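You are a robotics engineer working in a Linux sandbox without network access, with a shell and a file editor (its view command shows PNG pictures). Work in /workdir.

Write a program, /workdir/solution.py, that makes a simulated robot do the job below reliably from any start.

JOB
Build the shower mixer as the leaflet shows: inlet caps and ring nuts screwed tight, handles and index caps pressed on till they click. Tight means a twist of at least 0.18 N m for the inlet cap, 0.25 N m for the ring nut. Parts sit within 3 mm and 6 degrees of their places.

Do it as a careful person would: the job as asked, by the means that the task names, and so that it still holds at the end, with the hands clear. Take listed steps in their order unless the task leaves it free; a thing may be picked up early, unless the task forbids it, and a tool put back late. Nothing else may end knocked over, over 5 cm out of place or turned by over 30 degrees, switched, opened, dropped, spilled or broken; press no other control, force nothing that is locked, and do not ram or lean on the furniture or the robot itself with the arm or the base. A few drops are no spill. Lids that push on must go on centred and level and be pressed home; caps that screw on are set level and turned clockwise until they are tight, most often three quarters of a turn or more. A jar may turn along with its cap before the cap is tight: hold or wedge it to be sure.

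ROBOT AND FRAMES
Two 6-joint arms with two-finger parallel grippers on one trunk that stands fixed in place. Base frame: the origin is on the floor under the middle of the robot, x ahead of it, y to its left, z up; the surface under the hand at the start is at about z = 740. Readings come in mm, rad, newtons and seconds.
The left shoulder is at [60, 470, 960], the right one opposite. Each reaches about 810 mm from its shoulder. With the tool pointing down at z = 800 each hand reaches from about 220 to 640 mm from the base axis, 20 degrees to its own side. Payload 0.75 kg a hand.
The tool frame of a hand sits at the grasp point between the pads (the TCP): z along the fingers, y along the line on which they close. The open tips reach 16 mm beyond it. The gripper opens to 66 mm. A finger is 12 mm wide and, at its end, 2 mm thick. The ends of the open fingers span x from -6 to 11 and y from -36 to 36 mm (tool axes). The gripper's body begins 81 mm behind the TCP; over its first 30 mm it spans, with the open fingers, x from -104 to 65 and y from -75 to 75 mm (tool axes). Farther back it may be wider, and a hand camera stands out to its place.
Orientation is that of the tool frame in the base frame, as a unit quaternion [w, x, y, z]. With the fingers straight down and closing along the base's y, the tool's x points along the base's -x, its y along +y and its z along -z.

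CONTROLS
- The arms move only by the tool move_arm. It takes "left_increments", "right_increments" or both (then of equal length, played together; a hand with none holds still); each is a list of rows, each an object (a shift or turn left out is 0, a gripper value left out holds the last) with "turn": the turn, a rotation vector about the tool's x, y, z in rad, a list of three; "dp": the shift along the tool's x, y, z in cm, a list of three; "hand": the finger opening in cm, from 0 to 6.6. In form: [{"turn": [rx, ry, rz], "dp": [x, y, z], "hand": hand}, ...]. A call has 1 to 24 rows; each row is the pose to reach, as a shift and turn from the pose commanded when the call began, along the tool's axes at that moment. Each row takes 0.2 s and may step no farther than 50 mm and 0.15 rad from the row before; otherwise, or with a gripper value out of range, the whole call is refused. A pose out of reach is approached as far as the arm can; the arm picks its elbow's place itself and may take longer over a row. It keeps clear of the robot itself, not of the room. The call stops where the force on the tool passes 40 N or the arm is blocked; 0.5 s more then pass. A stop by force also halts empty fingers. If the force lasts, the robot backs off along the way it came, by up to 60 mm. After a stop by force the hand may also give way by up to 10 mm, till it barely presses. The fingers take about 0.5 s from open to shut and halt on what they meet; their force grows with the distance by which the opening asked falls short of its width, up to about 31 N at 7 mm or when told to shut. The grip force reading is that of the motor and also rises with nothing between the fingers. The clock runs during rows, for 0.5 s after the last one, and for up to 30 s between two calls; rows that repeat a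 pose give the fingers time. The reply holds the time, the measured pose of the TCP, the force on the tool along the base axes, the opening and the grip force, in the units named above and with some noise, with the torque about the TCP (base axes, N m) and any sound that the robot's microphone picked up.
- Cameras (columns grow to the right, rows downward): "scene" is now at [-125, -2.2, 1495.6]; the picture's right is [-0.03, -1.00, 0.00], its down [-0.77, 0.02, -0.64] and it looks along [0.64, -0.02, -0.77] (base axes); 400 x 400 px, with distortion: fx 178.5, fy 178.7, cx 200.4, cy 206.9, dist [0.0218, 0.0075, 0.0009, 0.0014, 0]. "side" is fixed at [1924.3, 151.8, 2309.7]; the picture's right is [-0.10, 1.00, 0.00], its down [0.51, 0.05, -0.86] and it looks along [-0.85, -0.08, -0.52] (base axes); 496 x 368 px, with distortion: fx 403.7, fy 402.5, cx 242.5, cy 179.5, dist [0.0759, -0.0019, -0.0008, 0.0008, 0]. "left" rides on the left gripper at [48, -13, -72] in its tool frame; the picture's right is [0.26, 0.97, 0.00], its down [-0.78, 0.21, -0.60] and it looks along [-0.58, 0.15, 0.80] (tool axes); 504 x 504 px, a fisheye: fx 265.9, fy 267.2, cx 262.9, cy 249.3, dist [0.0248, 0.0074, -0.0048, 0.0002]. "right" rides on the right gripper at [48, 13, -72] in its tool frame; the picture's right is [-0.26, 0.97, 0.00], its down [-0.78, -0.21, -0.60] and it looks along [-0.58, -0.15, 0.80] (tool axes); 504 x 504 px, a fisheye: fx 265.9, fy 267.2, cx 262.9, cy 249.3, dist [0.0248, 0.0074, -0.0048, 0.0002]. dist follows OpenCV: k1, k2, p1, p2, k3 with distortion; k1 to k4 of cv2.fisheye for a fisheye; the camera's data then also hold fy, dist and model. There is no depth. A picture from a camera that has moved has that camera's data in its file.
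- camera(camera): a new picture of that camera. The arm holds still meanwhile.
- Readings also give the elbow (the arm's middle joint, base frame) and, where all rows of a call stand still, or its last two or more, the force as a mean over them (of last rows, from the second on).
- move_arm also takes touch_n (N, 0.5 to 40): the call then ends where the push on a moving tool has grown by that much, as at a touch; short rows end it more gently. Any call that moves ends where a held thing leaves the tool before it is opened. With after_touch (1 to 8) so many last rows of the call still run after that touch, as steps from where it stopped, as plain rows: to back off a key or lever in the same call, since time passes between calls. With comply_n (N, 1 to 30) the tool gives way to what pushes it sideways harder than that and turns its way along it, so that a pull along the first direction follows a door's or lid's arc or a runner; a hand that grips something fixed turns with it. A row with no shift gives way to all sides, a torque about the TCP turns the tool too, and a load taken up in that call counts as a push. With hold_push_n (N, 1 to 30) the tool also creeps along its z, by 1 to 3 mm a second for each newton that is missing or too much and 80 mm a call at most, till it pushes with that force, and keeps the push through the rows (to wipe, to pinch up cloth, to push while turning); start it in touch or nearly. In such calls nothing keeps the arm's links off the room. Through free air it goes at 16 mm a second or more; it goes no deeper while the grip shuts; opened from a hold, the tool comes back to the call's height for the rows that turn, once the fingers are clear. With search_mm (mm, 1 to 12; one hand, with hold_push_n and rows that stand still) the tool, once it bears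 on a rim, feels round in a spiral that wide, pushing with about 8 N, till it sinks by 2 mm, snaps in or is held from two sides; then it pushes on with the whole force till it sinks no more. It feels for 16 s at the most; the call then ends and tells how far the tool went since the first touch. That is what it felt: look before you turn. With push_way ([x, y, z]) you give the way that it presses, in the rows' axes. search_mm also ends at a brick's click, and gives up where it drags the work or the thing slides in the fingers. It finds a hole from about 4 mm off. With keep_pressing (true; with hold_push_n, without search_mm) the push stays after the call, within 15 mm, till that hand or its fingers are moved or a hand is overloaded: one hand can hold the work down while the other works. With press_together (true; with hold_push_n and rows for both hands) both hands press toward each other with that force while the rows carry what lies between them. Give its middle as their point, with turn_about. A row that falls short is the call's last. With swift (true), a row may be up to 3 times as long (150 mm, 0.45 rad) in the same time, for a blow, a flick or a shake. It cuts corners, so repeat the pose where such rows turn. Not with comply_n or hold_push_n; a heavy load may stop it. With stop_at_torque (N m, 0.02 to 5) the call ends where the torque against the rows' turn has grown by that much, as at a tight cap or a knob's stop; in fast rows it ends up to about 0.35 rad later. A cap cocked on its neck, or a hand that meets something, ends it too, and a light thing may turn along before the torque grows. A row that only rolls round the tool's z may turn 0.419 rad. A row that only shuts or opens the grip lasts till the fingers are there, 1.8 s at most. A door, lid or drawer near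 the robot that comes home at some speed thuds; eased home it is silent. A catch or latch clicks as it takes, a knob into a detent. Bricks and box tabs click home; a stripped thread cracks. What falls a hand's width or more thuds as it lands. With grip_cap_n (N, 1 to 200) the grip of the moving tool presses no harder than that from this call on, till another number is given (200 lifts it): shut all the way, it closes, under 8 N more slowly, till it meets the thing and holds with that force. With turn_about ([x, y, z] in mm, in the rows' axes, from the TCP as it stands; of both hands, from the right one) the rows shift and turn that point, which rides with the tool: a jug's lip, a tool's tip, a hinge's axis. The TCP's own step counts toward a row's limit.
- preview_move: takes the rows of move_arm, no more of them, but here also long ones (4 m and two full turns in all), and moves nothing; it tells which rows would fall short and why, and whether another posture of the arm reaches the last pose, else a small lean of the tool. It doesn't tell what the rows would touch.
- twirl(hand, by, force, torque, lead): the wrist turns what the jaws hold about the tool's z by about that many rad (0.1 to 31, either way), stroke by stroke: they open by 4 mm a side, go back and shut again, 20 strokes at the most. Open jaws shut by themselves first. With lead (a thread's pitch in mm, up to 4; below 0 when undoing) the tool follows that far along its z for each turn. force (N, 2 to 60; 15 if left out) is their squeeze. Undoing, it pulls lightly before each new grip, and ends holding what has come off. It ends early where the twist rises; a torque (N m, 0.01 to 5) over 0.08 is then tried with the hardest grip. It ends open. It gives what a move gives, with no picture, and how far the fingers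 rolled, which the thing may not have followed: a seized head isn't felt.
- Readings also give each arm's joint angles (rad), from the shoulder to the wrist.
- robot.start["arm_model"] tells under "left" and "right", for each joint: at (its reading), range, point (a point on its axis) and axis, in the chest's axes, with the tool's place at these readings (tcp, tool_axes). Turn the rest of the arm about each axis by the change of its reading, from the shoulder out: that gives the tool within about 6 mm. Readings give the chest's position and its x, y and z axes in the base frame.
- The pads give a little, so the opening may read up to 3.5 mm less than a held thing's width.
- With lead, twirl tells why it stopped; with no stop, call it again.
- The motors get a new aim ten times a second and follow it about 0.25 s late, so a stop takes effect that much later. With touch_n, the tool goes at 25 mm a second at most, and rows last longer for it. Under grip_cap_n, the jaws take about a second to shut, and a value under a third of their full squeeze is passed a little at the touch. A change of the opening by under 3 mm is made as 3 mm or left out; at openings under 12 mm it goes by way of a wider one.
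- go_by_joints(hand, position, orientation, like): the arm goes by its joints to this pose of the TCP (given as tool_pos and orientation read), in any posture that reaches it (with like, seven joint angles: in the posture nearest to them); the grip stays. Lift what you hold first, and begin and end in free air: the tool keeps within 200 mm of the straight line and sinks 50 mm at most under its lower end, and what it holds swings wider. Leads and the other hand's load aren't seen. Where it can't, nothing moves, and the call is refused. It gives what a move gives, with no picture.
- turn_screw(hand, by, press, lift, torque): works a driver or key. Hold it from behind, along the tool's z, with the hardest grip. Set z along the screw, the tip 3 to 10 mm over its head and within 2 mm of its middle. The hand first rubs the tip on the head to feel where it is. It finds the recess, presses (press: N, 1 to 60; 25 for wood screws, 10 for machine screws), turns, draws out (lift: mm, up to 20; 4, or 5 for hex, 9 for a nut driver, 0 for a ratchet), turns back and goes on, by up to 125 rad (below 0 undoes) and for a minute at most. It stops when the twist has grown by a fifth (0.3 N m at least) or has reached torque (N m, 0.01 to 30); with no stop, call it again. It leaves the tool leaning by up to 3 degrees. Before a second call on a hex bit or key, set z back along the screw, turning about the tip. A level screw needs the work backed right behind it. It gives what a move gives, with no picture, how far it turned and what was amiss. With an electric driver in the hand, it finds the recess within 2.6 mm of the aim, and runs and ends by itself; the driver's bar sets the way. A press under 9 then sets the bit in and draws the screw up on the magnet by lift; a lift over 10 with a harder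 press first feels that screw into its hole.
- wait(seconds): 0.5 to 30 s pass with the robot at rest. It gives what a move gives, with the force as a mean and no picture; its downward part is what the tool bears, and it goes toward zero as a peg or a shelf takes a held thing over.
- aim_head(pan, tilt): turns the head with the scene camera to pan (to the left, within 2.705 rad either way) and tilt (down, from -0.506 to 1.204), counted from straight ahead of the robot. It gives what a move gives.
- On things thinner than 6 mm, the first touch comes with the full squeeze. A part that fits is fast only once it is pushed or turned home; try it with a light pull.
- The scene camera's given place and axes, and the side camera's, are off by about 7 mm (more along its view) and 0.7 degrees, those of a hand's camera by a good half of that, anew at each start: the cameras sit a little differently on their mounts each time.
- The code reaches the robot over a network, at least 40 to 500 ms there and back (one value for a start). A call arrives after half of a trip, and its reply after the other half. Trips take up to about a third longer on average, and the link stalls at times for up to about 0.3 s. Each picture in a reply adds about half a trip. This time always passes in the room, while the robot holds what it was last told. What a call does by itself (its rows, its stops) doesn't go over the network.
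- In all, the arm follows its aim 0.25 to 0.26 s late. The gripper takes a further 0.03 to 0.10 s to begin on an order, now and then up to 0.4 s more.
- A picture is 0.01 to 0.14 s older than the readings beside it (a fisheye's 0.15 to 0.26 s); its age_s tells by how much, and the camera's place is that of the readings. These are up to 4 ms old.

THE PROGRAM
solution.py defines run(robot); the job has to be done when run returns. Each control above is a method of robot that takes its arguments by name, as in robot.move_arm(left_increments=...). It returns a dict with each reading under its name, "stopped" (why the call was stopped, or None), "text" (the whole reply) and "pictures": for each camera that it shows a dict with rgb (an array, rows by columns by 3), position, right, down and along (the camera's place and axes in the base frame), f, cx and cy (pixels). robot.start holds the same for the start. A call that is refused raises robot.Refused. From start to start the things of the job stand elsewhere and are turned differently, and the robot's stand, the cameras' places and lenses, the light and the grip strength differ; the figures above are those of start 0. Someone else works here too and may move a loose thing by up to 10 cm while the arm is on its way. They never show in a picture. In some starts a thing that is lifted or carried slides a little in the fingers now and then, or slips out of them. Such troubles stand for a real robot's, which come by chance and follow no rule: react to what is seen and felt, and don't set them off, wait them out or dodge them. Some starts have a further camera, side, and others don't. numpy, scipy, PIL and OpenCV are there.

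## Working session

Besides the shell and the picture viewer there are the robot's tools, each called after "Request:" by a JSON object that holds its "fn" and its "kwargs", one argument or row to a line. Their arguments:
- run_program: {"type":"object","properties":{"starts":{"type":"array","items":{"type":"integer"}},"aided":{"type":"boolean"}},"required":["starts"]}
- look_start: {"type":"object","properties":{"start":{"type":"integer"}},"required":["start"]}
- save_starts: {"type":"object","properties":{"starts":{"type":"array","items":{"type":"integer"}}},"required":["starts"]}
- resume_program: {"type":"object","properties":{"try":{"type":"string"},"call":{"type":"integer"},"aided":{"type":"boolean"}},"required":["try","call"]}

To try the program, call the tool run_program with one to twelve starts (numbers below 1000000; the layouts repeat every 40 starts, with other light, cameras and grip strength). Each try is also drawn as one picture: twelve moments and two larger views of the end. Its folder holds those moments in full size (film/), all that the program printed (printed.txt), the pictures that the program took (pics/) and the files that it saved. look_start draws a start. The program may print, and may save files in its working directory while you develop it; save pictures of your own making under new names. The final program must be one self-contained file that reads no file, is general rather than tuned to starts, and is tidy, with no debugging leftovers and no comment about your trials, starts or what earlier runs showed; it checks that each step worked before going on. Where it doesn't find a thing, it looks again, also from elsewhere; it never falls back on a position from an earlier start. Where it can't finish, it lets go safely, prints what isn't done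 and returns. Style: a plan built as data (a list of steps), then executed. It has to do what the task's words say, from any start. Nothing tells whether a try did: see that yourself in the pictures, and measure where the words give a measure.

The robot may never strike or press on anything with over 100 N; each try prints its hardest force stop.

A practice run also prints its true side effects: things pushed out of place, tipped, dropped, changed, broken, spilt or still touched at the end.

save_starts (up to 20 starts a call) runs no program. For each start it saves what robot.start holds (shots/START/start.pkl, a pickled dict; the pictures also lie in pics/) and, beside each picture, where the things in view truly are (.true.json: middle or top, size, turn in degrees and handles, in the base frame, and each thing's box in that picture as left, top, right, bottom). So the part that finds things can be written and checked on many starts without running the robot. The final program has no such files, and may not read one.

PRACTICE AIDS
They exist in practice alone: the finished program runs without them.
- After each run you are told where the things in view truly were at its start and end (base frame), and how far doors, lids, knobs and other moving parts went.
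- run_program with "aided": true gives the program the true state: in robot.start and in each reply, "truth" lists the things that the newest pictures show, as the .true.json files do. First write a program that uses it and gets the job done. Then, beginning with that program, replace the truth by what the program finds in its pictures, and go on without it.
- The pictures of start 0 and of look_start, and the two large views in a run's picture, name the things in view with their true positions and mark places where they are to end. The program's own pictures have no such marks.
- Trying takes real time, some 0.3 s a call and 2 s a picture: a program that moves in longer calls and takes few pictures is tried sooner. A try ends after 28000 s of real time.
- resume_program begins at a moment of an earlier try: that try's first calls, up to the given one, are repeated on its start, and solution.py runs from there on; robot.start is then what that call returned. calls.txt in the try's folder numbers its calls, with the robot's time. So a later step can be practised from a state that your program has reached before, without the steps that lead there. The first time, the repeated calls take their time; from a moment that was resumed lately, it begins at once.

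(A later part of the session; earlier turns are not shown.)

```bash
cd /workdir && cat src/a_math.py src/b_shape.py src/d_models.py
```

```text
import math
from collections import namedtuple
from functools import cached_property

import cv2
import numpy as np
from scipy.spatial import ConvexHull

# ---------------------------------------------------------------- geometry

EX, EY, EZ = np.eye(3)


def rot(v):
    return cv2.Rodrigues(np.asarray(v, float))[0]


def rotvec(R):
    w = np.array([R[2, 1] - R[1, 2], R[0, 2] - R[2, 0], R[1, 0] - R[0, 1]]) / 2
    s, c = np.linalg.norm(w), (np.trace(R) - 1) / 2
    if c < -0.99:
        return cv2.Rodrigues(np.ascontiguousarray(R))[0].ravel()
    return w * (math.atan2(s, c) / s if s > 1e-12 else 1.0)


def norm(v):
    return np.linalg.norm(v, axis=-1)


def unit(v):
    v = np.asarray(v, float)
    return v / (norm(v)[..., None] + 1e-12)


def dot(a, b):
    return (a * b).sum(-1)


def wrap(a):
    return (a + math.pi) % (2 * math.pi) - math.pi


def ramp(value, low, high):
    return np.clip((value - low) / (high - low), 0, 1)


def square_grid(xs, ys):
    """The points of a level grid as rows, y running fastest."""
    return np.stack(np.meshgrid(xs, ys, [0.0], indexing="ij"), -1).reshape(-1, 3)


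def nearest_rotation(M):
    u, _, v = np.linalg.svd(M)
    return u @ v


def quat_matrix(q):
    q = unit(q)
    return rot(unit(q[1:]) * 2 * math.atan2(norm(q[1:]), q[0]))


def turn_between(a, b):
    """The smallest rotation that takes direction a to direction b."""
    c = np.cross(a, b)
    return rot(unit(c) * math.atan2(norm(c), a @ b))


def pose(R=None, p=(0, 0, 0)):
    T = np.eye(4)
    if R is not None:
        T[:3, :3] = R
    T[:3, 3] = p
    return T


def flat_pose(x, y, z, yaw=0.0):
    return pose(rot(EZ * yaw), (x, y, z))


def yaw_of(T):
    return math.atan2(T[1, 0], T[0, 0])


def inv(T):
    return pose(T[:3, :3].T, -T[:3, :3].T @ T[:3, 3])


def apply(T, X):
    return np.asarray(X, float) @ T[:3, :3].T + T[:3, 3]


def nudge(d):
    """The pose made of a shift d[:3] and a rotation vector d[3:]."""
    return pose(rot(d[3:]), d[:3])


def twist(T):
    return np.r_[T[:3, 3], rotvec(T[:3, :3])]


def moved(T, shift):
    return pose(T[:3, :3], T[:3, 3] + shift)


def sample(image, uv):
    """Bilinear samples of an image at an array of pixel places."""
    flat = np.asarray(uv, np.float32).reshape(-1, 2)
    n = len(flat)
    flat = np.vstack([flat, np.zeros((-n % 512 + 512, 2), np.float32)]).reshape(-1, 512, 2)
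    out = cv2.remap(image, flat, None, cv2.INTER_LINEAR, borderMode=cv2.BORDER_REPLICATE)
    return out.reshape(-1, *image.shape[2:])[:n].reshape(uv.shape[:-1] + image.shape[2:])


# ---------------------------------------------------------------- shapes

GREY, BRASS, RED, BLUE, CHROME, DARK, BORE = range(7)
TINT = np.array([[0, 0, 0], [.65, .1, -.75], [.82, -.41, -.41], [-.7, -.05, .75], [0, 0, 0], [0, 0, 0],
                 [.65, .1, -.75]])


class Shape:
    """A rigid thing as solids that hide what is behind them and as samples along its edges.

    An edge sample is a point on the core of a rounded edge, with its tangent, the normals of the
    two faces that meet there, the radius of the rounding, its stuff, and how well it shows as an
    outline and as a crease."""

    def __init__(self):
        self.edges = np.zeros((0, 18))
        self.rods, self.blocks = [], []

    def add(self, core, tangent, n1, n2, radius, stuff, outline, crease, kind=0):
        rows = np.zeros((len(core), 18))
        rows[:, 0:3], rows[:, 3:6], rows[:, 6:9], rows[:, 9:12] = core, tangent, n1, n2
        rows[:, 12:17] = radius, stuff, outline, crease, kind
        rows[:, 17] = self.edges[:, 17].max(initial=-1) + 1
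        self.edges = np.vstack([self.edges, rows])

    def line(self, a, b, n1, n2, radius, stuff, outline, crease, kind=0, step=2.5):
        a, b = np.array(a, float), np.array(b, float)
        n = max(2, int(norm(b - a) / step))
        core = a + np.outer((np.arange(n) + .5) / n, b - a)
        self.add(core, unit(b - a), n1, n2, radius, stuff, outline, crease, kind)

    def ring(self, at, r, z, face, side, radius, stuff, outline, crease, kind=0):
        """A circular edge between a face looking up (+1) or down and a wall looking out (+1) or in."""
        n = int(np.clip(r * 3.5, 24, 64))
        a = np.arange(n) * 2 * math.pi / n
        out = np.c_[np.cos(a), np.sin(a), np.zeros(n)]
        core = np.array([at[0], at[1], z - face * radius]) + out * (r - side * radius)
        self.add(core, np.cross(EZ, out), EZ * face, out * side, radius, stuff, outline, crease, kind)

    def rod(self, at, r, z0, z1, stuff, fillet=0.0, top=0.5, sides=1.0, foot=1.0, seam=0.0, bore=0.0):
        self.rods.append((at[0], at[1], r, z0, z1, stuff, bore))
        self.ring(at, r, z1, 1, 1, fillet, stuff, 1.0 if top else 0.0, top)
        if foot:
            self.ring(at, r, z0, -1, 1, min(fillet, 0.5), stuff, foot, 0)
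        if seam:
            self.ring(at, r, z0, 1, 1, 0, stuff, 0, seam)
        if sides and z1 - z0 > 3:
            for way in (1, -1):
                self.line((*at, z0 + 1), (*at, z1 - 1), EX, EX, r, stuff, sides, 0, way, 1.5)

    def hole(self, at, r, z, fillet, stuff, weight):
        self.ring(at, r, z, 1, -1, fillet, stuff, weight, weight, 2)

    def block(self, lo, hi, stuff, fillet=0.0, outline=1.0, crease=0.0, foot=1.0):
        lo, hi = np.array(lo, float), np.array(hi, float)
        self.blocks.append((*lo, *hi, stuff))
        ends = {-1: lo + fillet, 1: hi - fillet}
        for k in range(3):
            i, j = (k + 1) % 3, (k + 2) % 3
            for si in (-1, 1):
                for sj in (-1, 1):
                    a, b = ends[-1].copy(), ends[1].copy()
                    a[i], a[j] = b[i], b[j] = ends[si][i], ends[sj][j]
                    low = (i == 2 and si < 0) or (j == 2 and sj < 0)
                    if b[k] - a[k] > 6:
                        self.line(a, b, np.eye(3)[i] * si, np.eye(3)[j] * sj, fillet, stuff,
                                  outline * (foot if low else 1), 0 if low else crease, step=3.5)

    def patch(self, x0, x1, y0, y1, z, stuff, weight):
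        corners = [(x0, y0, z), (x1, y0, z), (x1, y1, z), (x0, y1, z)]
        for k in range(4):
            a, b = np.array(corners[k]), np.array(corners[(k + 1) % 4])
            self.line(a, b, EZ, np.cross(unit(b - a), EZ), 0, stuff, weight, weight, 3, 2.0)

    def joined(self, other, at):
        """This shape with another one standing at a place in its frame."""
        s = Shape()
        rows = other.edges.copy()
        rows[:, :3] += at
        rows[:, 17] += self.edges[:, 17].max(initial=-1) + 1
        s.edges = np.vstack([self.edges, rows])
        s.rods = self.rods + [(x + at[0], y + at[1], r, z0 + at[2], z1 + at[2], *more)
                              for x, y, r, z0, z1, *more in other.rods]
        s.blocks = self.blocks + [(*(np.array(b[:3]) + at), *(np.array(b[3:6]) + at), b[6]) for b in other.blocks]
        return s

    def cast(self, eye, rays):
        """How far each ray from the eye goes till it meets a solid, and that solid's stuff."""
        depths, stuffs = [np.full((len(rays), 1), 1e6)], [-1]
        d = np.where(np.abs(rays) < 1e-9, 1e-9, rays)
        if self.rods:
            x, y, r, z0, z1, stuff, _ = np.array(self.rods).T
            ox, oy = eye[0] - x, eye[1] - y
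            a = (d[:, 0] ** 2 + d[:, 1] ** 2)[:, None]
            b = d[:, :1] * ox + d[:, 1:2] * oy
            disc = b * b - a * (ox * ox + oy * oy - r * r)
            root = np.sqrt(np.maximum(disc, 0))
            t0, t1 = (z0 - eye[2]) / d[:, 2:], (z1 - eye[2]) / d[:, 2:]
            near = np.maximum((-b - root) / a, np.minimum(t0, t1))
            far = np.minimum((-b + root) / a, np.maximum(t0, t1))
            depths.append(np.where((disc > 0) & (near < far) & (near > 0), near, 2e6))
            stuffs += list(stuff)
        if self.blocks:
            B = np.array(self.blocks)
            t0, t1 = (B[:, :3] - eye) / d[:, None], (B[:, 3:6] - eye) / d[:, None]
            near, far = np.minimum(t0, t1).max(2), np.maximum(t0, t1).min(2)
            depths.append(np.where((near < far) & (near > 0), near, 2e6))
            stuffs += list(B[:, 6])
        depths = np.hstack(depths)
        return depths.min(1), np.array(stuffs, int)[depths.argmin(1)]

    def contour(self, eye):
        """The edges that show from the eye: points, outward normals, weights, stuff inside and
        outside, and the number of the edge that each belongs to."""
        E = self.edges
        core, tangent, n1, n2 = E[:, 0:3], E[:, 3:6], E[:, 6:9], E[:, 9:12]
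        radius, stuff, outline, crease, kind = E[:, 12:17].T
        v = unit(eye - core)
        across = unit(np.cross(tangent, v))
        f1, f2 = dot(n1, v), dot(n2, v)
        wall = np.abs(kind) == 1
        rim = ((f1 > 0) != (f2 > 0)) & (kind != 3) | wall
        both = (f1 > 0) & ((f2 > 0) | (kind == 3)) & ~wall
        out = across * np.where(wall, kind, np.sign(dot(across, np.where(rim[:, None], n1 + n2, n2))))[:, None]
        lean = (radius / norm(eye - core))[:, None]
        X = core + radius[:, None] * np.where(rim[:, None], out * np.sqrt(1 - lean ** 2) + v * lean, unit(n1 + n2))
        weight = np.where(rim, outline, np.where(both, crease, 0))
        keep = weight > 0
        X, out, weight, stuff, kind, rim = X[keep], out[keep], weight[keep], stuff[keep], kind[keep], rim[keep]
        reach = norm(X - eye)
        probe = X + out * np.where(rim & (kind < 2), 1.5, 0)[:, None]
        depth, behind = self.cast(eye, unit(probe - eye))
        seen = depth > reach - 1.2
        behind = np.where(kind < 2, np.where(rim, behind, stuff), np.where((kind == 2) & (stuff == BRASS), BORE, GREY))
        return X[seen], out[seen], weight[seen], stuff[seen].astype(int), behind[seen].astype(int), E[keep, 17][seen]



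# ---------------------------------------------------------------- the things of the job

TABLE, TRAY = 740.0, 744.0
TOWER_X, TOWER_TOP, NECK_Y, NECK_TOP = 42.0, 58.0, 47.0, 40.15


def body_shape():
    """Origin under the middle of the base plate, x from the red tower to the blue one."""
    s = Shape()
    s.block((-87.5, -63.6, 0), (87.5, 63.6, 6.2), GREY, 0, 0.6, 0.6, 0)
    s.block((-66, -21.9, 3), (66, 21.9, 34.05), BRASS, 3, 0.7, 0, 0)
    s.block((-14.1, -60.7, 3), (14.1, 60.7, 29.8), BRASS, 3, 0.7, 0, 0)
    s.blocks.append((66, -8, 10, 82, 8, 26, BRASS))
    for way, stuff, bore in ((-1, RED, 12.9), (1, BLUE, 10.95)):
        s.patch(*sorted((way * 35.4, way * 61.25)), -40, -28.1, 6.2, stuff, 1.0)
        at = (way * TOWER_X, 0)
        s.rod(at, 24.35, 31, 37.15, BRASS, 0.4, top=0.7, sides=0, foot=0.5)
        s.rod(at, 16.3, 37.15, TOWER_TOP, BRASS, 0.8, top=0.01, foot=0, seam=0.5)
        s.hole(at, bore, TOWER_TOP, 0.5, BRASS, 1.0)
        at = (0, way * NECK_Y)
        s.rod(at, 10.1, 29.8, NECK_TOP, BRASS, 0.8, top=0.01, foot=0, seam=0.3)
        s.hole(at, 7.0, NECK_TOP, 0.5, BRASS, 1.0)
        s.blocks.append((-10, min(way * 60, way * 77), 6, 10, max(way * 60, way * 77), 26, BRASS))
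    return s


def turned(*rods, hole=None):
    """A round part, origin under its foot: rods as (radius, top, stuff, options) from the foot up."""
    s, z = Shape(), 0.0
    for radius, top, stuff, options in rods:
        s.rod((0, 0), radius, z, top, stuff, **options)
        z = top
    if hole:
        s.hole((0, 0), hole, z, 0.2, rods[-1][2], 1.0)
    return s


def cartridge_shape(radius, spindle, metal, colour):
    return turned((radius, 20, metal, dict(top=0.6)), (radius, 28.1, colour, dict(top=0, foot=0)),
                  (radius, 28.2, metal, dict(top=0.6, foot=0)), (6.95, 42.8, colour, dict(fillet=0.3, top=0.2)),
                  (spindle, 60.3, BRASS, dict(fillet=0.3, top=0.3, foot=0.7)))


def handle_shape(colour):
    return turned((20, 18.6, CHROME, dict(top=0, sides=0.3, foot=0.3)), (20, 25.4, colour, dict(fillet=1, top=0.1)),
                  (8, 30.3, CHROME, dict(fillet=0.5, top=0.3, sides=0.3, foot=0.1)))


def plate_shape():
    s = Shape()
    s.block((-76, -29, 0), (76, 29, 10), CHROME, 0, 1.0, 1.0, 0.2)
    for way in (-1, 1):
        s.hole((way * TOWER_X, 0), 23.2, 10, 0, CHROME, 1.0)
    return s


# width is where the fingers hold the part, with their tips at the height hold above its foot.
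Kind = namedtuple("Kind", "shape radius height width hold")
BODY = body_shape()
KINDS = {
    "mesh strainer": Kind(turned((6.5, 22, GREY, dict(fillet=0.2, top=1))), 6.5, 22, 13, 14),
    "inlet cap": Kind(turned((13.8, 20.2, BRASS, dict(fillet=0.4, top=0.4))), 14, 20.2, 27.6, 7),
    "red cartridge": Kind(cartridge_shape(12.5, 4.8, BRASS, RED), 12.5, 60.3, 14, 32),
    "blue cartridge": Kind(cartridge_shape(10.6, 3.8, GREY, BLUE), 10.6, 60.3, 14, 32),
    "ring nut": Kind(turned((19.2, 15.8, BRASS, dict(fillet=0.4, top=0.4)), hole=7.5), 19.5, 15.8, 38.4, 4),
    "chrome sleeve": Kind(turned((25, 16, CHROME, dict(fillet=0.4, top=1, sides=0.3, foot=0.3)),
                                 (22.5, 36, CHROME, dict(fillet=0.4, top=1, sides=0.3, foot=0, seam=0.6)), hole=20.2),
                          25, 36, 45, 21),
    "cover plate": Kind(plate_shape(), 81, 10, 58, 2.5),
    "red handle": Kind(handle_shape(RED), 20, 30.3, 40, 10),
    "blue handle": Kind(handle_shape(BLUE), 20, 30.3, 40, 10),
    "red index cap": Kind(turned((12, 10.6, RED, dict(fillet=1, top=0.2))), 12, 10.6, 24, 3),
    "blue index cap": Kind(turned((12, 10.6, BLUE, dict(fillet=1, top=0.2))), 12, 10.6, 24, 3),
}

# A finger, in tool axes with y counted outward from its tip: three straight edges that show
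# against the table, each with its outward direction, and the corners of its three convex pieces.
FINGER_EDGES = [((6.4, 0, 16), (-0.2, 0, 16), (0, -1, 1)),
                ((-2.3, 0.2, 14), (-24.9, 6.43, -48), (-1, -1, 0)),
                ((8.5, 3.3, 13.7), (17.34, 22.0, -30), (1, 1, 0.5))]
FINGER_PIECES = [[(7.8, 0, 16), (-1.6, 0, 16), (8, 2.35, 16), (19, 5.7, -38.8), (19, 25.8, -38.8), (-27, 7.2, -54)],
                 [(x, y, z) for x, z in ((19, -38.8), (24.7, -44), (27.3, -48.7), (27, -53), (24.4, -56.5), (18, -60))
                  for y in (7.3, 27.2)] + [(-25, 7.6, -57)],
                 [(x, y, z) for x in (18.5, -20) for y in (8, 27.2) for z in (-58, -80)]]


def finger_shape(gap, eye):
    s = Shape()
    for way in (-1, 1):
        for edge in FINGER_EDGES:
            a, b, out = np.array(edge) * [1, way, 1]
            a, b = a + EY * way * gap / 2, b + EY * way * gap / 2
            s.line(a, b, unit(eye - a), unit(out), 0, DARK, 1, 1, 3, 1.5)
    return s


def finger_mask(view, mount, gap):
    """The pixels of a hand's picture that its own fingers and palm cover."""
    mask = np.zeros(view.blind.shape, np.uint8)
    steps = np.linspace(0, 1, 9)[:, None]
    for way in (-1, 1):
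        for piece in FINGER_PIECES:
            corners = apply(inv(mount), (np.array(piece) + EY * gap / 2) * [1, way, 1])
            for face in ConvexHull(corners).simplices:
                rim = np.vstack([corners[face[k - 1]] * (1 - steps) + corners[face[k]] * steps for k in range(3)])
                cv2.fillPoly(mask, [np.rint(view.project(rim)).astype(np.int32)], 1)
    mask[int(view.c[1] + 0.55 * view.f[1]):] = 1
    return cv2.dilate(mask, cv2.getStructuringElement(cv2.MORPH_ELLIPSE, (5, 5)))
```

```bash
cd /workdir && cat src/e_arm.py
```

```text
# ---------------------------------------------------------------- arms

JOINTS = [0, 1, 3, 4, 5, 6]
DOWN = np.diag([-1.0, 1.0, -1.0])
OPEN = 66.0
REACH = 580.0


class Trouble(Exception):
    """Something did not go as it should; the message says what."""


class Chain:
    """The kinematics of one arm as its motors read."""

    def __init__(self, start, side):
        model = start["arm_model"][side]
        chest = pose(nearest_rotation(np.array(start["chest axes"]).T), start["chest position"])
        self.rest = np.array(model["at"])[JOINTS]
        self.low, self.high = (np.array(model["range"])[JOINTS] + [0.04, -0.04]).T
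        self.points = apply(chest, np.array(model["point"])[JOINTS])
        self.axes = unit(np.array(model["axis"])[JOINTS] @ chest[:3, :3].T)
        self.tool = chest @ pose(nearest_rotation(np.array(model["tool_axes"]).T), model["tcp"])

    def forward(self, q):
        """The tool's pose, and its shift and turn along the base axes for each joint."""
        T, axes, points = np.eye(4), [], []
        for axis, point, angle in zip(self.axes, self.points, q - self.rest):
            axes.append(T[:3, :3] @ axis)
            points.append(apply(T, point))
            R = rot(axis * angle)
            T = T @ pose(R, point - R @ point)
        T = T @ self.tool
        return T, np.vstack([np.cross(axes, T[:3, 3] - points).T, np.array(axes).T])

    def solve(self, goal, q):
        """The joint angles near q that reach a pose, or None."""
        weight = np.repeat([1, 200], 3)
        for _ in range(50):
            T, J = self.forward(q)
            miss, J = between(T, goal) * weight, J * weight[:, None]
            if np.abs(miss).max() < 0.01:
                return q
            step = np.linalg.solve(J.T @ J + 4 * np.eye(6), J.T @ miss)
            q = np.clip(q + step * min(1, 0.3 / np.abs(step).max()), self.low, self.high)
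        return None


def between(a, b):
    """The shift and turn from pose a to pose b along the base axes."""
    return np.r_[b[:3, 3] - a[:3, 3], rotvec(b[:3, :3] @ a[:3, :3].T)]


class Arm:
    """One arm with its hand and camera.

    The motors' readings are off by an angle at each joint. A Kalman filter learns these angles, the
    height and lean of the arm's mount and the body's place from pictures of the body; all poses
    that go in and out are true ones. Friction makes each joint trail its aim, which is made up for."""

    def __init__(self, robot, side):
        self.robot, self.side = robot, side
        self.way = 1 if side == "left" else -1
        self.chain = Chain(robot.start, side)
        self.shoulder = self.chain.points[1]
        self.state = np.zeros(12)
        self.doubt = np.diag(np.array([.01, .025, .025, .06, .035, .06, 3, .004, .004, 100, 100, 1]) ** 2)
        self.trail = np.array([[-4, -26, -7, -3, -4, -5], [3, 10, 5, 2, 4, 6]]) / 1000
        self.heading = np.ones(6, int)
        self.take(robot.start)
        self.aim = self.q.copy()
        self.commanded = self.chain.forward(self.aim)[0]
        self.mount = inv(self.commanded) @ View(robot.start["pictures"][side]).given
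        self.white = None

    # readings

    def take(self, reply):
        self.reply = reply
        self.gap = reply[self.side + "_finger_gap"]
        self.force = np.array(reply[self.side + "_force"], float)
        q = np.array(reply[self.side + "_joint angles"])[JOINTS]
        read = pose(quat_matrix(reply[self.side + "_orientation"]), reply[self.side + "_tool_pos"])
        T, J = self.chain.forward(q)
        weight = np.repeat([0.08, 0.001], 3) ** -2.0
        self.q = q + np.linalg.solve(J.T * weight @ J + np.eye(6) / 0.0007 ** 2, J.T * weight @ between(T, read))

    @staticmethod
    def footing(state):
        return pose(None, (400, 0, TABLE + state[6])) @ pose(rot([*state[7:9], 0])) @ pose(None, (-400, 0, -TABLE))

    def place(self, q, state=None):
        state = self.state if state is None else state
        return self.footing(state) @ self.chain.forward(q + state[:6])[0]

    @property
    def tool(self):
        return self.place(self.q)

    def joints_for(self, T, near=None):
        offsets = self.state[:6]
        q = self.chain.solve(inv(self.footing(self.state)) @ T, (self.q if near is None else near) + offsets)
        if q is None or (q - offsets < self.chain.low - 0.03).any() or (q - offsets > self.chain.high + 0.03).any():
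            return None
        return q - offsets

    def bearing(self, p):
        return math.atan2(p[1] - self.shoulder[1], p[0] - self.shoulder[0])

    def stretch(self, T):
        """How far the wrist is from the shoulder with the tool at this pose."""
        return norm(apply(T, (0, 0, -200)) - self.shoulder)

    def over(self, p, yaw=None, back=0.0, reach=REACH, lean=0.0):
        """The tool pointing at a point from this far back, as nearly straight down as its reach lets it."""
        out = self.bearing(p)
        upright = rot(EZ * (out if yaw is None else yaw)) @ DOWN
        for angle in np.arange(lean, 1.0, 0.02):
            T = pose(rot(angle * np.array([math.sin(out), -math.cos(out), 0])) @ upright, p) @ pose(None, -EZ * back)
            if self.stretch(T) < reach:
                break
        return T

    # motion

    def play(self, aims, hand=None, **options):
        """One call of move_arm through these joint aims."""
        back = inv(self.commanded)
        poses = [self.chain.forward(q)[0] for q in aims]
        rows = [{"dp": (d[:3] / 10).tolist(), "turn": d[3:].tolist()} for d in (twist(back @ T) for T in poses)]
        if hand is not None:
            for row in rows:
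                row["hand"] = float(np.clip(hand, 0, OPEN)) / 10
        reply = self.robot.move_arm(**{self.side + "_increments": rows}, **options)
        self.take(reply)
        self.aim, self.commanded = aims[-1].copy(), poses[-1]
        if reply["stopped"]:
            self.resync()
        return reply

    def resync(self):
        self.aim = self.q.copy()
        self.commanded = self.chain.forward(self.aim)[0]

    def ahead(self, q, change):
        """The aim that brings the joints to q when they come there by this change."""
        self.heading = np.where(np.abs(change) > 2e-4, change > 0, self.heading).astype(int)
        return q + self.trail[self.heading, range(6)]

    def route(self, goals, step, turn):
        """Joint angles along straight lines through the goals, or None where they are out of reach."""
        T, path = self.tool, [self.q]
        for goal in goals:
            d = between(T, goal)
            n = max(1, math.ceil(max(norm(d[:3]) / step, norm(d[3:]) / turn)))
            for k in np.arange(1, n + 1) / n:
                path.append(self.joints_for(pose(rot(d[3:] * k) @ T[:3, :3], T[:3, 3] + d[:3] * k), path[-1]))
                if path[-1] is None:
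                    return None
            T = goal
        return path

    def follow(self, path, hand=None, rest=2, **options):
        """Go along a path of joint angles; tells whether its end was reached without a stop."""
        aims = [self.aim]
        for a, b in zip(path, path[1:]):
            aim = self.ahead(b, b - a)
            d = between(self.chain.forward(aims[-1])[0], self.chain.forward(aim)[0])
            n = math.ceil(max(norm(d[:3]) / 45, norm(d[3:]) / 0.14, 1e-6))
            aims += list(np.linspace(aims[-1], aim, n + 1)[1:])
        aims = aims[1:] + aims[-1:] * rest
        for k in range(0, len(aims), 24):
            if self.play(aims[k:k + 24], hand, **options)["stopped"]:
                return False
        return True

    def learn_trail(self, before):
        for j in np.flatnonzero((self.q - before) * (2 * self.heading - 1) > 0.004):
            now = self.trail[self.heading[j], j]
            self.trail[self.heading[j], j] += np.clip(0.35 * (self.aim[j] - self.q[j] - now), -0.004, 0.004)

    def go(self, *goals, hand=None, step=25.0, rest=2):
        """Move through free air."""
        path = self.route(goals, step, 0.12)
        if path is None:
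            raise Trouble(f"the {self.side} arm cannot reach {goals[-1][:3, 3].round()}")
        if not self.follow(path, hand, rest):
            raise Trouble(f"the {self.side} arm was stopped: {self.reply['stopped']}")
        self.learn_trail(path[max(len(path) - 3, 0)])

    def settle(self, goal, across=0.4, along=1.0, tilt=0.012, point=(0, 0, 16), tries=12):
        """Creep till a point of the tool is where the goal pose has it; returns the sideways miss."""
        stuck = np.zeros(6)
        scale = np.array([across, across, along, tilt, tilt, 0.04])
        for left in range(tries, -1, -1):
            T, J = self.chain.forward(self.q + self.state[:6])
            J[:3] += np.cross(J[3:].T, T[:3, :3] @ point).T
            miss = between(self.tool @ pose(None, point), goal @ pose(None, point))
            if not left or (norm(miss[:2]) < across and abs(miss[2]) < along and norm(miss[3:5]) < tilt):
                return norm(miss[:2])
            A, b = J / scale[:, None], miss / scale
            step = self.fewest_joints(A, b)
            before, way = self.q, (step > 0).astype(int)
            turned = (way != self.heading) & (step != 0)
            stuck[turned] = 0
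            aim = np.where(turned, self.q + 0.75 * self.trail[way, range(6)] + 0.25 * self.trail[1 - way, range(6)],
                           self.aim) + step + np.sign(step) * stuck
            self.heading = np.where(step != 0, way, self.heading)
            if self.play([(self.aim + aim) / 2, aim])["stopped"]:
                raise Trouble(f"the {self.side} arm was stopped: {self.reply['stopped']}")
            stuck = np.where(np.abs(self.q - before) < 0.3 * np.abs(step), stuck + 0.001, 0)

    @staticmethod
    def fewest_joints(A, b):
        """The joint step that best makes up a miss, given that each joint that moves adds scatter."""
        best = (np.inf, None)
        for code in range(1, 64):
            used = [j for j in range(6) if code >> j & 1]
            step = np.zeros(6)
            step[used] = np.linalg.solve(A[:, used].T @ A[:, used], A[:, used].T @ b)
            cost = ((b - A @ step) ** 2).sum() + (A[:, used] ** 2).sum() * 0.0012 ** 2
            best = min(best, (cost, step), key=lambda pair: pair[0])
        return best[1]

    def relax(self):
        """Aim where the arm stands, so that it no longer pushes or pulls."""
        self.play(list(np.linspace(self.aim, self.q + self.trail.mean(0), 4)[1:]))

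    def grip(self, gap, rows=4, **options):
        return self.play([self.aim] * rows, gap, **options)

    def refresh(self, seconds=0.5):
        self.take(self.robot.wait(seconds=seconds))

    # camera

    def look(self):
        """A picture with the fingers masked and the camera's true pose."""
        view = View(self.robot.camera(camera=self.side)["pictures"][self.side], self.white)
        view.q, view.gap = self.q, self.gap
        view.pose = self.tool @ self.mount
        view.bare = view.blind.copy()
        view.blind |= finger_mask(view, self.mount, self.gap)
        return view

    def find_fingers(self, view):
        """Learn how the camera sits on the hand from where the open fingers show."""
        masked, view.blind = view.blind, view.bare
        fit = view.fit(finger_shape(view.gap, self.mount[:3, 3]), inv(self.mount), loose(5, 0.007),
                       (12, 10, 8, 6, 4, 3, 2, 1.2, 0.8))
        view.blind = masked
        if fit.support < 0.6:
            return False
        self.mount, self.white = inv(fit.pose), view.white
        view.pose = self.place(view.q) @ self.mount
        view.blind = view.bare | finger_mask(view, self.mount, view.gap)
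        return True

    def body_seen(self, q, state):
        return inv(self.place(q, state) @ self.mount) @ flat_pose(*state[9:11], TABLE, state[11])

    def forget_body(self, T):
        self.state[9:] = *T[:2, 3], yaw_of(T)
        self.doubt[9:], self.doubt[:, 9:] = 0, 0
        self.doubt[9:, 9:] = np.diag([50.0, 50.0, 0.5]) ** 2

    def calibrate(self, view, fit):
        """One update of the filter from a fit of the body; returns how surprising it was."""
        noise = np.linalg.inv(fit.info + loose(20, 0.2)) + np.linalg.inv(loose(0.25, 0.0015))
        state, tiny = self.state, np.r_[[1e-5] * 6, 1e-2, 1e-5, 1e-5, 1e-2, 1e-2, 1e-5]
        for _ in range(3):
            miss = twist(inv(fit.pose) @ self.body_seen(view.q, state))
            H = np.array([twist(inv(fit.pose) @ self.body_seen(view.q, state + d)) - miss for d in np.diag(tiny)]).T / tiny
            spread = np.linalg.inv(H @ self.doubt @ H.T + noise)
            news = H @ (state - self.state) - miss
            state = self.state + self.doubt @ H.T @ spread @ news
        surprise = float(news @ spread @ news)
        if surprise < 40:
            self.state, self.doubt = state, self.doubt - self.doubt @ H.T @ spread @ H @ self.doubt
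            view.pose = self.place(view.q) @ self.mount
        return surprise
```

```bash
cd /workdir && cat src/c_view.py src/f_search.py
```

```text
# ---------------------------------------------------------------- pictures

Fit = namedtuple("Fit", "pose info support count")


class View:
    """One picture with its lens. Poses handed to it are those of a thing in the camera's frame."""

    def __init__(self, picture, white=None):
        self.f = np.array([picture["f"], picture.get("fy", picture["f"])])
        self.c = np.array([picture["cx"], picture["cy"]])
        self.dist = np.array(picture.get("dist", [0] * 5), float)
        self.fisheye = picture.get("model") == "fisheye"
        axes = np.array([picture["right"], picture["down"], picture["along"]]).T
        self.given = pose(nearest_rotation(axes), picture["position"])
        self.raw = np.asarray(picture["rgb"])
        self.blind = np.zeros(self.raw.shape[:2], np.uint8)
        if self.fisheye:
            v, u = np.mgrid[:self.raw.shape[0], :self.raw.shape[1]]
            self.blind[np.hypot(u - self.c[0], v - self.c[1]) > 1.02 * self.f[0]] = 1
        self.white = self.find_white() if white is None else white
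        self.rgb = cv2.GaussianBlur((self.raw / self.white).astype(np.float32), (0, 0), 0.6)
        self.in_front = []

    def find_white(self):
        """The colour of the bare table: the commonest tint among bright, nearly grey pixels."""
        px = self.raw[::3, ::3].reshape(-1, 3).astype(float) + 1
        tint = np.log(px[:, [0, 2]] / px[:, 1:2])
        ok = (px[:, 1] > 90) & (px.max(1) < 252) & (np.abs(tint).max(1) < 0.2)
        if ok.sum() < 50:
            return np.full(3, 200.0)
        mid = np.median(tint[ok], 0)
        for width in (0.12, 0.08, 0.05):
            near = ok & (norm(tint - mid) < width)
            mid = tint[near].mean(0) if near.any() else mid
        return 200 * np.exp([mid[0], 0, mid[1]])

    @cached_property
    def tints(self):
        """For each pixel and each stuff, how much the pixel has that stuff's colour."""
        logs = np.log(self.rgb + 0.04)
        a, b = logs[..., 0] - logs[..., 1], logs[..., 1] - logs[..., 2]
        maps = np.zeros((*a.shape, len(TINT)), np.float32)
        maps[..., BRASS] = ramp(b, 0.2, 0.45) * ramp(a, -0.05, 0.05) * ramp(b - a, -0.15, 0.05)
        maps[..., RED] = ramp(a, 0.25, 0.5) * ramp(a - b, 0.1, 0.3)
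        maps[..., BLUE] = ramp(-a - b, 0.45, 0.7)
        maps[..., DARK] = ramp(np.log(cv2.medianBlur(self.raw[..., 2].copy(), 61) / self.white[2] + 0.04) - logs[..., 2], 0.15, 0.5)
        return maps

    @cached_property
    def edges(self):
        """For each pixel and each of eight directions, how sharp an edge passes near it."""
        gx, gy = (cv2.Sobel(self.rgb, cv2.CV_32F, k, 1 - k) / 8 for k in (1, 0))
        xx, yy, xy = dot(gx, gx), dot(gy, gy), dot(gx, gy)
        size = np.sqrt((xx + yy) / 3) / (0.25 + cv2.blur(self.rgb.mean(-1), (7, 7)))
        size = np.maximum(size - 0.5 * cv2.blur(size, (9, 9)), 0) * (self.blind == 0)
        angle, sharp = np.arctan2(2 * xy, xx - yy), size ** 2 / (size ** 2 + 0.015 ** 2)
        return np.dstack([cv2.dilate((sharp * ramp(np.cos(angle - k * math.pi / 4), 0.5, 0.85)).astype(np.float32),
                                     np.ones((3, 3))) for k in range(8)])

    def project(self, X):
        k = self.dist
        if self.fisheye:
            r = np.hypot(X[..., 0], X[..., 1]) + 1e-9
            a = np.arctan2(r, X[..., 2])
            s = a * a
            scale = a * (1 + s * (k[0] + s * (k[1] + s * (k[2] + s * k[3])))) / r
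            return X[..., :2] * scale[..., None] * self.f + self.c
        xy = X[..., :2] / np.maximum(X[..., 2:], 1e-6)
        s = dot(xy, xy)[..., None]
        skew = 2 * k[[2, 3]] * xy.prod(-1)[..., None] + k[[3, 2]] * (s + 2 * xy * xy)
        return (xy * (1 + s * (k[0] + s * k[1])) + skew) * self.f + self.c

    def rays(self, uv):
        goal = np.asarray(uv, float)
        xy = (goal - self.c) / self.f
        for _ in range(6):
            a = norm(xy)[..., None] + 1e-9
            ray = np.concatenate([xy * np.sin(a) / a, np.cos(a)] if self.fisheye else [xy, a * 0 + 1], -1)
            xy = xy + (goal - self.project(ray)) / self.f
        return unit(ray)

    def clear(self, uv):
        """Which pixel places lie in the picture and not behind the hand."""
        h, w = self.blind.shape
        u, v = np.rint(uv[..., 0]).astype(int), np.rint(uv[..., 1]).astype(int)
        inside = (u > 2) & (v > 2) & (u < w - 3) & (v < h - 3)
        return inside & (self.blind[np.clip(v, 0, h - 1), np.clip(u, 0, w - 1)] == 0)

    def outline(self, shape, T):
        """The edges of a shape that this picture should show, with their normals in the picture."""
        X, out, weight, inner, outer, ids = shape.contour(inv(T)[:3, 3])
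        Xc = apply(T, X)
        uv = self.project(Xc)
        n = unit(self.project(apply(T, X + 0.1 * out)) - uv)
        ok = self.clear(uv) & (Xc[:, 2] > 5)
        for other, To in self.in_front:
            if other is not shape:
                for side in (-2.5, 2.5):
                    ray = self.rays(uv + side * n) @ To[:3, :3]
                    ok &= other.cast(inv(To)[:3, 3], ray)[0] > norm(Xc)
        return X[ok], uv[ok], n[ok], weight[ok], inner[ok], outer[ok], ids[ok]

    def strength(self, uv, n, inner, outer, offsets):
        """How strongly each sample's kind of edge shows at offsets along its normal."""
        along = np.c_[-n[:, 1], n[:, 0]][:, None]
        at = uv[:, None] + offsets[None, :, None] * n[:, None]
        step = 0.7 * n[:, None]
        g = sum(sample(self.rgb, at + s * along - step) - sample(self.rgb, at + s * along + step) for s in (-1, 1)) / 2.8
        level = sample(self.rgb, at).mean(-1).mean(-1, keepdims=True)
        tint = TINT[inner] - TINT[np.maximum(outer, 0)]
        coloured = (norm(tint) > 0.3)[:, None]
        grey = g.mean(-1)
        plain = np.where((outer == BORE)[:, None], np.maximum(grey, -0.4 * grey), 0.8 * norm(g) / 1.732)
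        plain = np.where((inner == DARK)[:, None] & (outer != DARK)[:, None], np.maximum(-grey, 0), plain)
        value = np.where(coloured, 1.3 * np.maximum(dot(g, unit(tint)[:, None]), 0), plain)
        return value / (0.25 + level) * self.clear(at)

    def peaks(self, shape, T, reach):
        """For each edge sample, the places along its normal where the picture has an edge."""
        X, uv, n, weight, inner, outer, ids = self.outline(shape, T)
        offsets = np.arange(-reach, reach + 0.1, 0.5)
        s = self.strength(uv, n, inner, outer, offsets)
        a, b, c = s[:, :-2], s[:, 1:-1], s[:, 2:]
        top = (b > a) & (b >= c) & (a > 0) & (c > 0)
        place = offsets[1:-1] + 0.25 * (a - c) / np.minimum(a - 2 * b + c, -1e-9) * top
        height = np.where(top, b * b / (b * b + 0.03 ** 2), 0) * (0.6 + 0.4 * b / (b.max(1, keepdims=True) + 1e-9))
        return X, uv, n, weight, ids, place, height

    def fit(self, shape, T, prior, scales=(3, 2, 1.2, 0.8), centre=None):
        """Move a shape till its edges lie on those of the picture.

        prior is the information matrix, in the shape's frame, of its pose about centre."""
        centre = T if centre is None else centre
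        info, support, count = np.zeros((6, 6)), 0.0, 0
        for scale in scales:
            X, uv, n, weight, ids, place, height = self.peaks(shape, T, math.ceil(2.5 * scale + 1))
            count = len(X)
            if count < 8:
                return Fit(T, np.zeros((6, 6)), 0.0, count)
            slope = np.stack([dot(self.project(apply(T, X + 0.01 * e)) - uv, n) / 0.01 for e in np.eye(3)], 1)
            J = np.hstack([slope, np.cross(X, slope)])
            d, off = np.zeros(6), twist(inv(centre) @ T)
            for _ in range(5):
                miss = place - (J @ d)[:, None]
                vote = height * np.exp(-0.5 * (miss / scale) ** 2)
                best = vote.argmax(1)[:, None]
                vote, miss = np.take_along_axis(vote, best, 1)[:, 0], np.take_along_axis(miss, best, 1)[:, 0]
                w = weight * vote / (2 * max(scale, 0.8)) ** 2
                info = J.T @ (J * w[:, None])
                d = d + np.linalg.solve(info + prior, J.T @ (w * miss) - prior @ (off + d))
            T = T @ nudge(d)
            support = float(weight @ vote / weight.sum())
        return Fit(T, info, support, count)


def loose(shift, turn):
    """The information matrix of a pose known to these standard deviations."""
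    return np.diag(np.r_[np.ones(3) * shift, np.ones(3) * turn] ** -2.0)



# ---------------------------------------------------------------- finding things

def lookup(view, maps, uv, layers):
    """The maps' values at pixel places, each from its own layer, and which of them are in plain view."""
    h, w = view.blind.shape
    u, v = np.clip(uv[..., 0] + 0.5, 0, w - 1).astype(int), np.clip(uv[..., 1] + 0.5, 0, h - 1).astype(int)
    seen = view.clear(uv)
    return maps[v, u, layers] * seen, seen


def brass_pattern(view, T):
    """Points of the body that should look like brass from this camera (+1), and points that should not."""
    eye = apply(inv(T), view.pose[:3, 3])
    grid = square_grid(np.arange(-100, 101, 8.0), np.arange(-96, 97, 8.0)) + EZ * 25
    depth, stuff = BODY.cast(eye, unit(grid - eye))
    brass = stuff == BRASS
    return np.where(brass[:, None], eye + unit(grid - eye) * depth[:, None], grid), np.where(brass, 1, -0.7) / brass.sum()


def match_brass(view, T, span, step, turns, lifts=(0,)):
    """The poses near T, best first, at which the body would cover the brass in the picture."""
    shifts = square_grid(*[np.arange(-span, span + 1, step)] * 2)
    found = []
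    for turn in turns:
        for lift in lifts:
            guess = T @ flat_pose(0, 0, lift, turn)
            X, weight = brass_pattern(view, guess)
            uv = view.project(apply(inv(view.pose), apply(guess, X) + shifts[:, None]))
            value, seen = lookup(view, view.tints, uv, BRASS)
            score = value @ weight
            found.append((score.max(), moved(guess, shifts[score.argmax()])))
    return sorted(found, key=lambda pair: -pair[0])


def labels_agree(view, T):
    """Positive where the body's red and blue labels show in their places, negative where they are swapped."""
    spots = square_grid(np.linspace(38, 58, 6), np.linspace(-38, -30, 3)) + EZ * 6.2
    total = 0.0
    for flip in (1, -1):
        for way, stuff in ((-1, RED), (1, BLUE)):
            uv = view.project(apply(T, spots * [way * flip, flip, 1]))
            total += flip * lookup(view, view.tints, uv, stuff)[0].mean()
    return total


def fit_body(view, guess, shift, turn, scales=(5, 4, 3, 3, 2, 2, 1.2, 0.8, 0.8)):
    return view.fit(BODY, inv(view.pose) @ guess, loose(shift, turn), scales)


def search_body(view):
    """The body anywhere on the table in this picture: a fit and how sure its way round is, or None."""
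    xs, ys = np.arange(200, 760, 6.0), np.arange(-500, 500, 6.0)
    grid = square_grid(xs, ys) + EZ * (TABLE + 30)
    brass = lookup(view, view.tints, view.project(apply(inv(view.pose), grid)), BRASS)[0].reshape(len(xs), len(ys))
    mass = cv2.GaussianBlur(brass, (0, 0), 6).ravel()
    for _ in range(3):
        at = grid[mass.argmax()]
        if mass.max() < 0.2:
            break
        mass[norm(grid - at) < 110] = 0
        rough = match_brass(view, flat_pose(*at[:2], TABLE), 30, 6, np.arange(0, math.pi, 0.17))
        fits = []
        for _, T in rough[:2]:
            T = match_brass(view, T, 12, 3, (-0.08, 0, 0.08), (-14, 0, 14))[0][1]
            fits.append(fit_body(view, T, 15, 0.07))
            fits.append(fit_body(view, view.pose @ fits[-1].pose @ flat_pose(0, 0, 0, math.pi), 15, 0.07, (2, 1.2, 0.8, 0.8)))
        fit = max(fits, key=lambda f: f.support + 0.2 * labels_agree(view, f.pose))
        if fit.support > 0.4 and fit.count > 200:
            return fit
    return None


def pattern(view, shape, T, most=90):
    """What a shape at a pose should look like: edge points with their directions and weights, and
    pairs of points across its edges of which the first should have a colour and the second should not."""
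    eye = apply(inv(T), view.pose[:3, 3])
    X, out, weight, _, _, _ = shape.contour(eye)
    some = np.unique(np.linspace(0, len(X) - 1, most).astype(int))
    X, out, weight = X[some], out[some], weight[some]
    to_camera = inv(view.pose) @ T
    n = view.project(apply(to_camera, X + 0.1 * out)) - view.project(apply(to_camera, X))
    layer = np.rint(np.arctan2(n[:, 1], n[:, 0]) * 8 / math.pi).astype(int) % 8
    first, second = np.vstack([X - 2 * out, X + 2 * out]), np.vstack([X + 2 * out, X - 2 * out])
    stuff, other = (shape.cast(eye, unit(P - eye))[1] for P in (first, second))
    pair = np.isin(stuff, (BRASS, RED, BLUE)) & (stuff != other)
    return X, layer, weight, first[pair], second[pair], stuff[pair]


def scan(view, shape, T, shifts):
    """How well a shape matches the picture at these shifts from a pose, and how much of it is in view."""
    X, layer, weight, first, second, stuff = pattern(view, shape, T)
    to_camera = inv(view.pose)
    shifts = (shifts @ to_camera[:3, :3].T)[:, None].astype(np.float32)

    def at(points):
        return view.project(apply(to_camera @ T, points).astype(np.float32) + shifts)

    value, seen = lookup(view, view.edges, at(X), layer)
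    share = seen @ weight / weight.sum()
    score = value @ weight / weight.sum() / np.maximum(share, 0.6)
    if len(stuff) > 8:
        (inside, seen), (outside, also) = (lookup(view, view.tints, at(P), stuff) for P in (first, second))
        both = seen & also
        score = (score + ((inside - outside) * both).sum(1) / np.maximum(both.sum(1), 0.6 * len(stuff))) / 2
    return score, share
```

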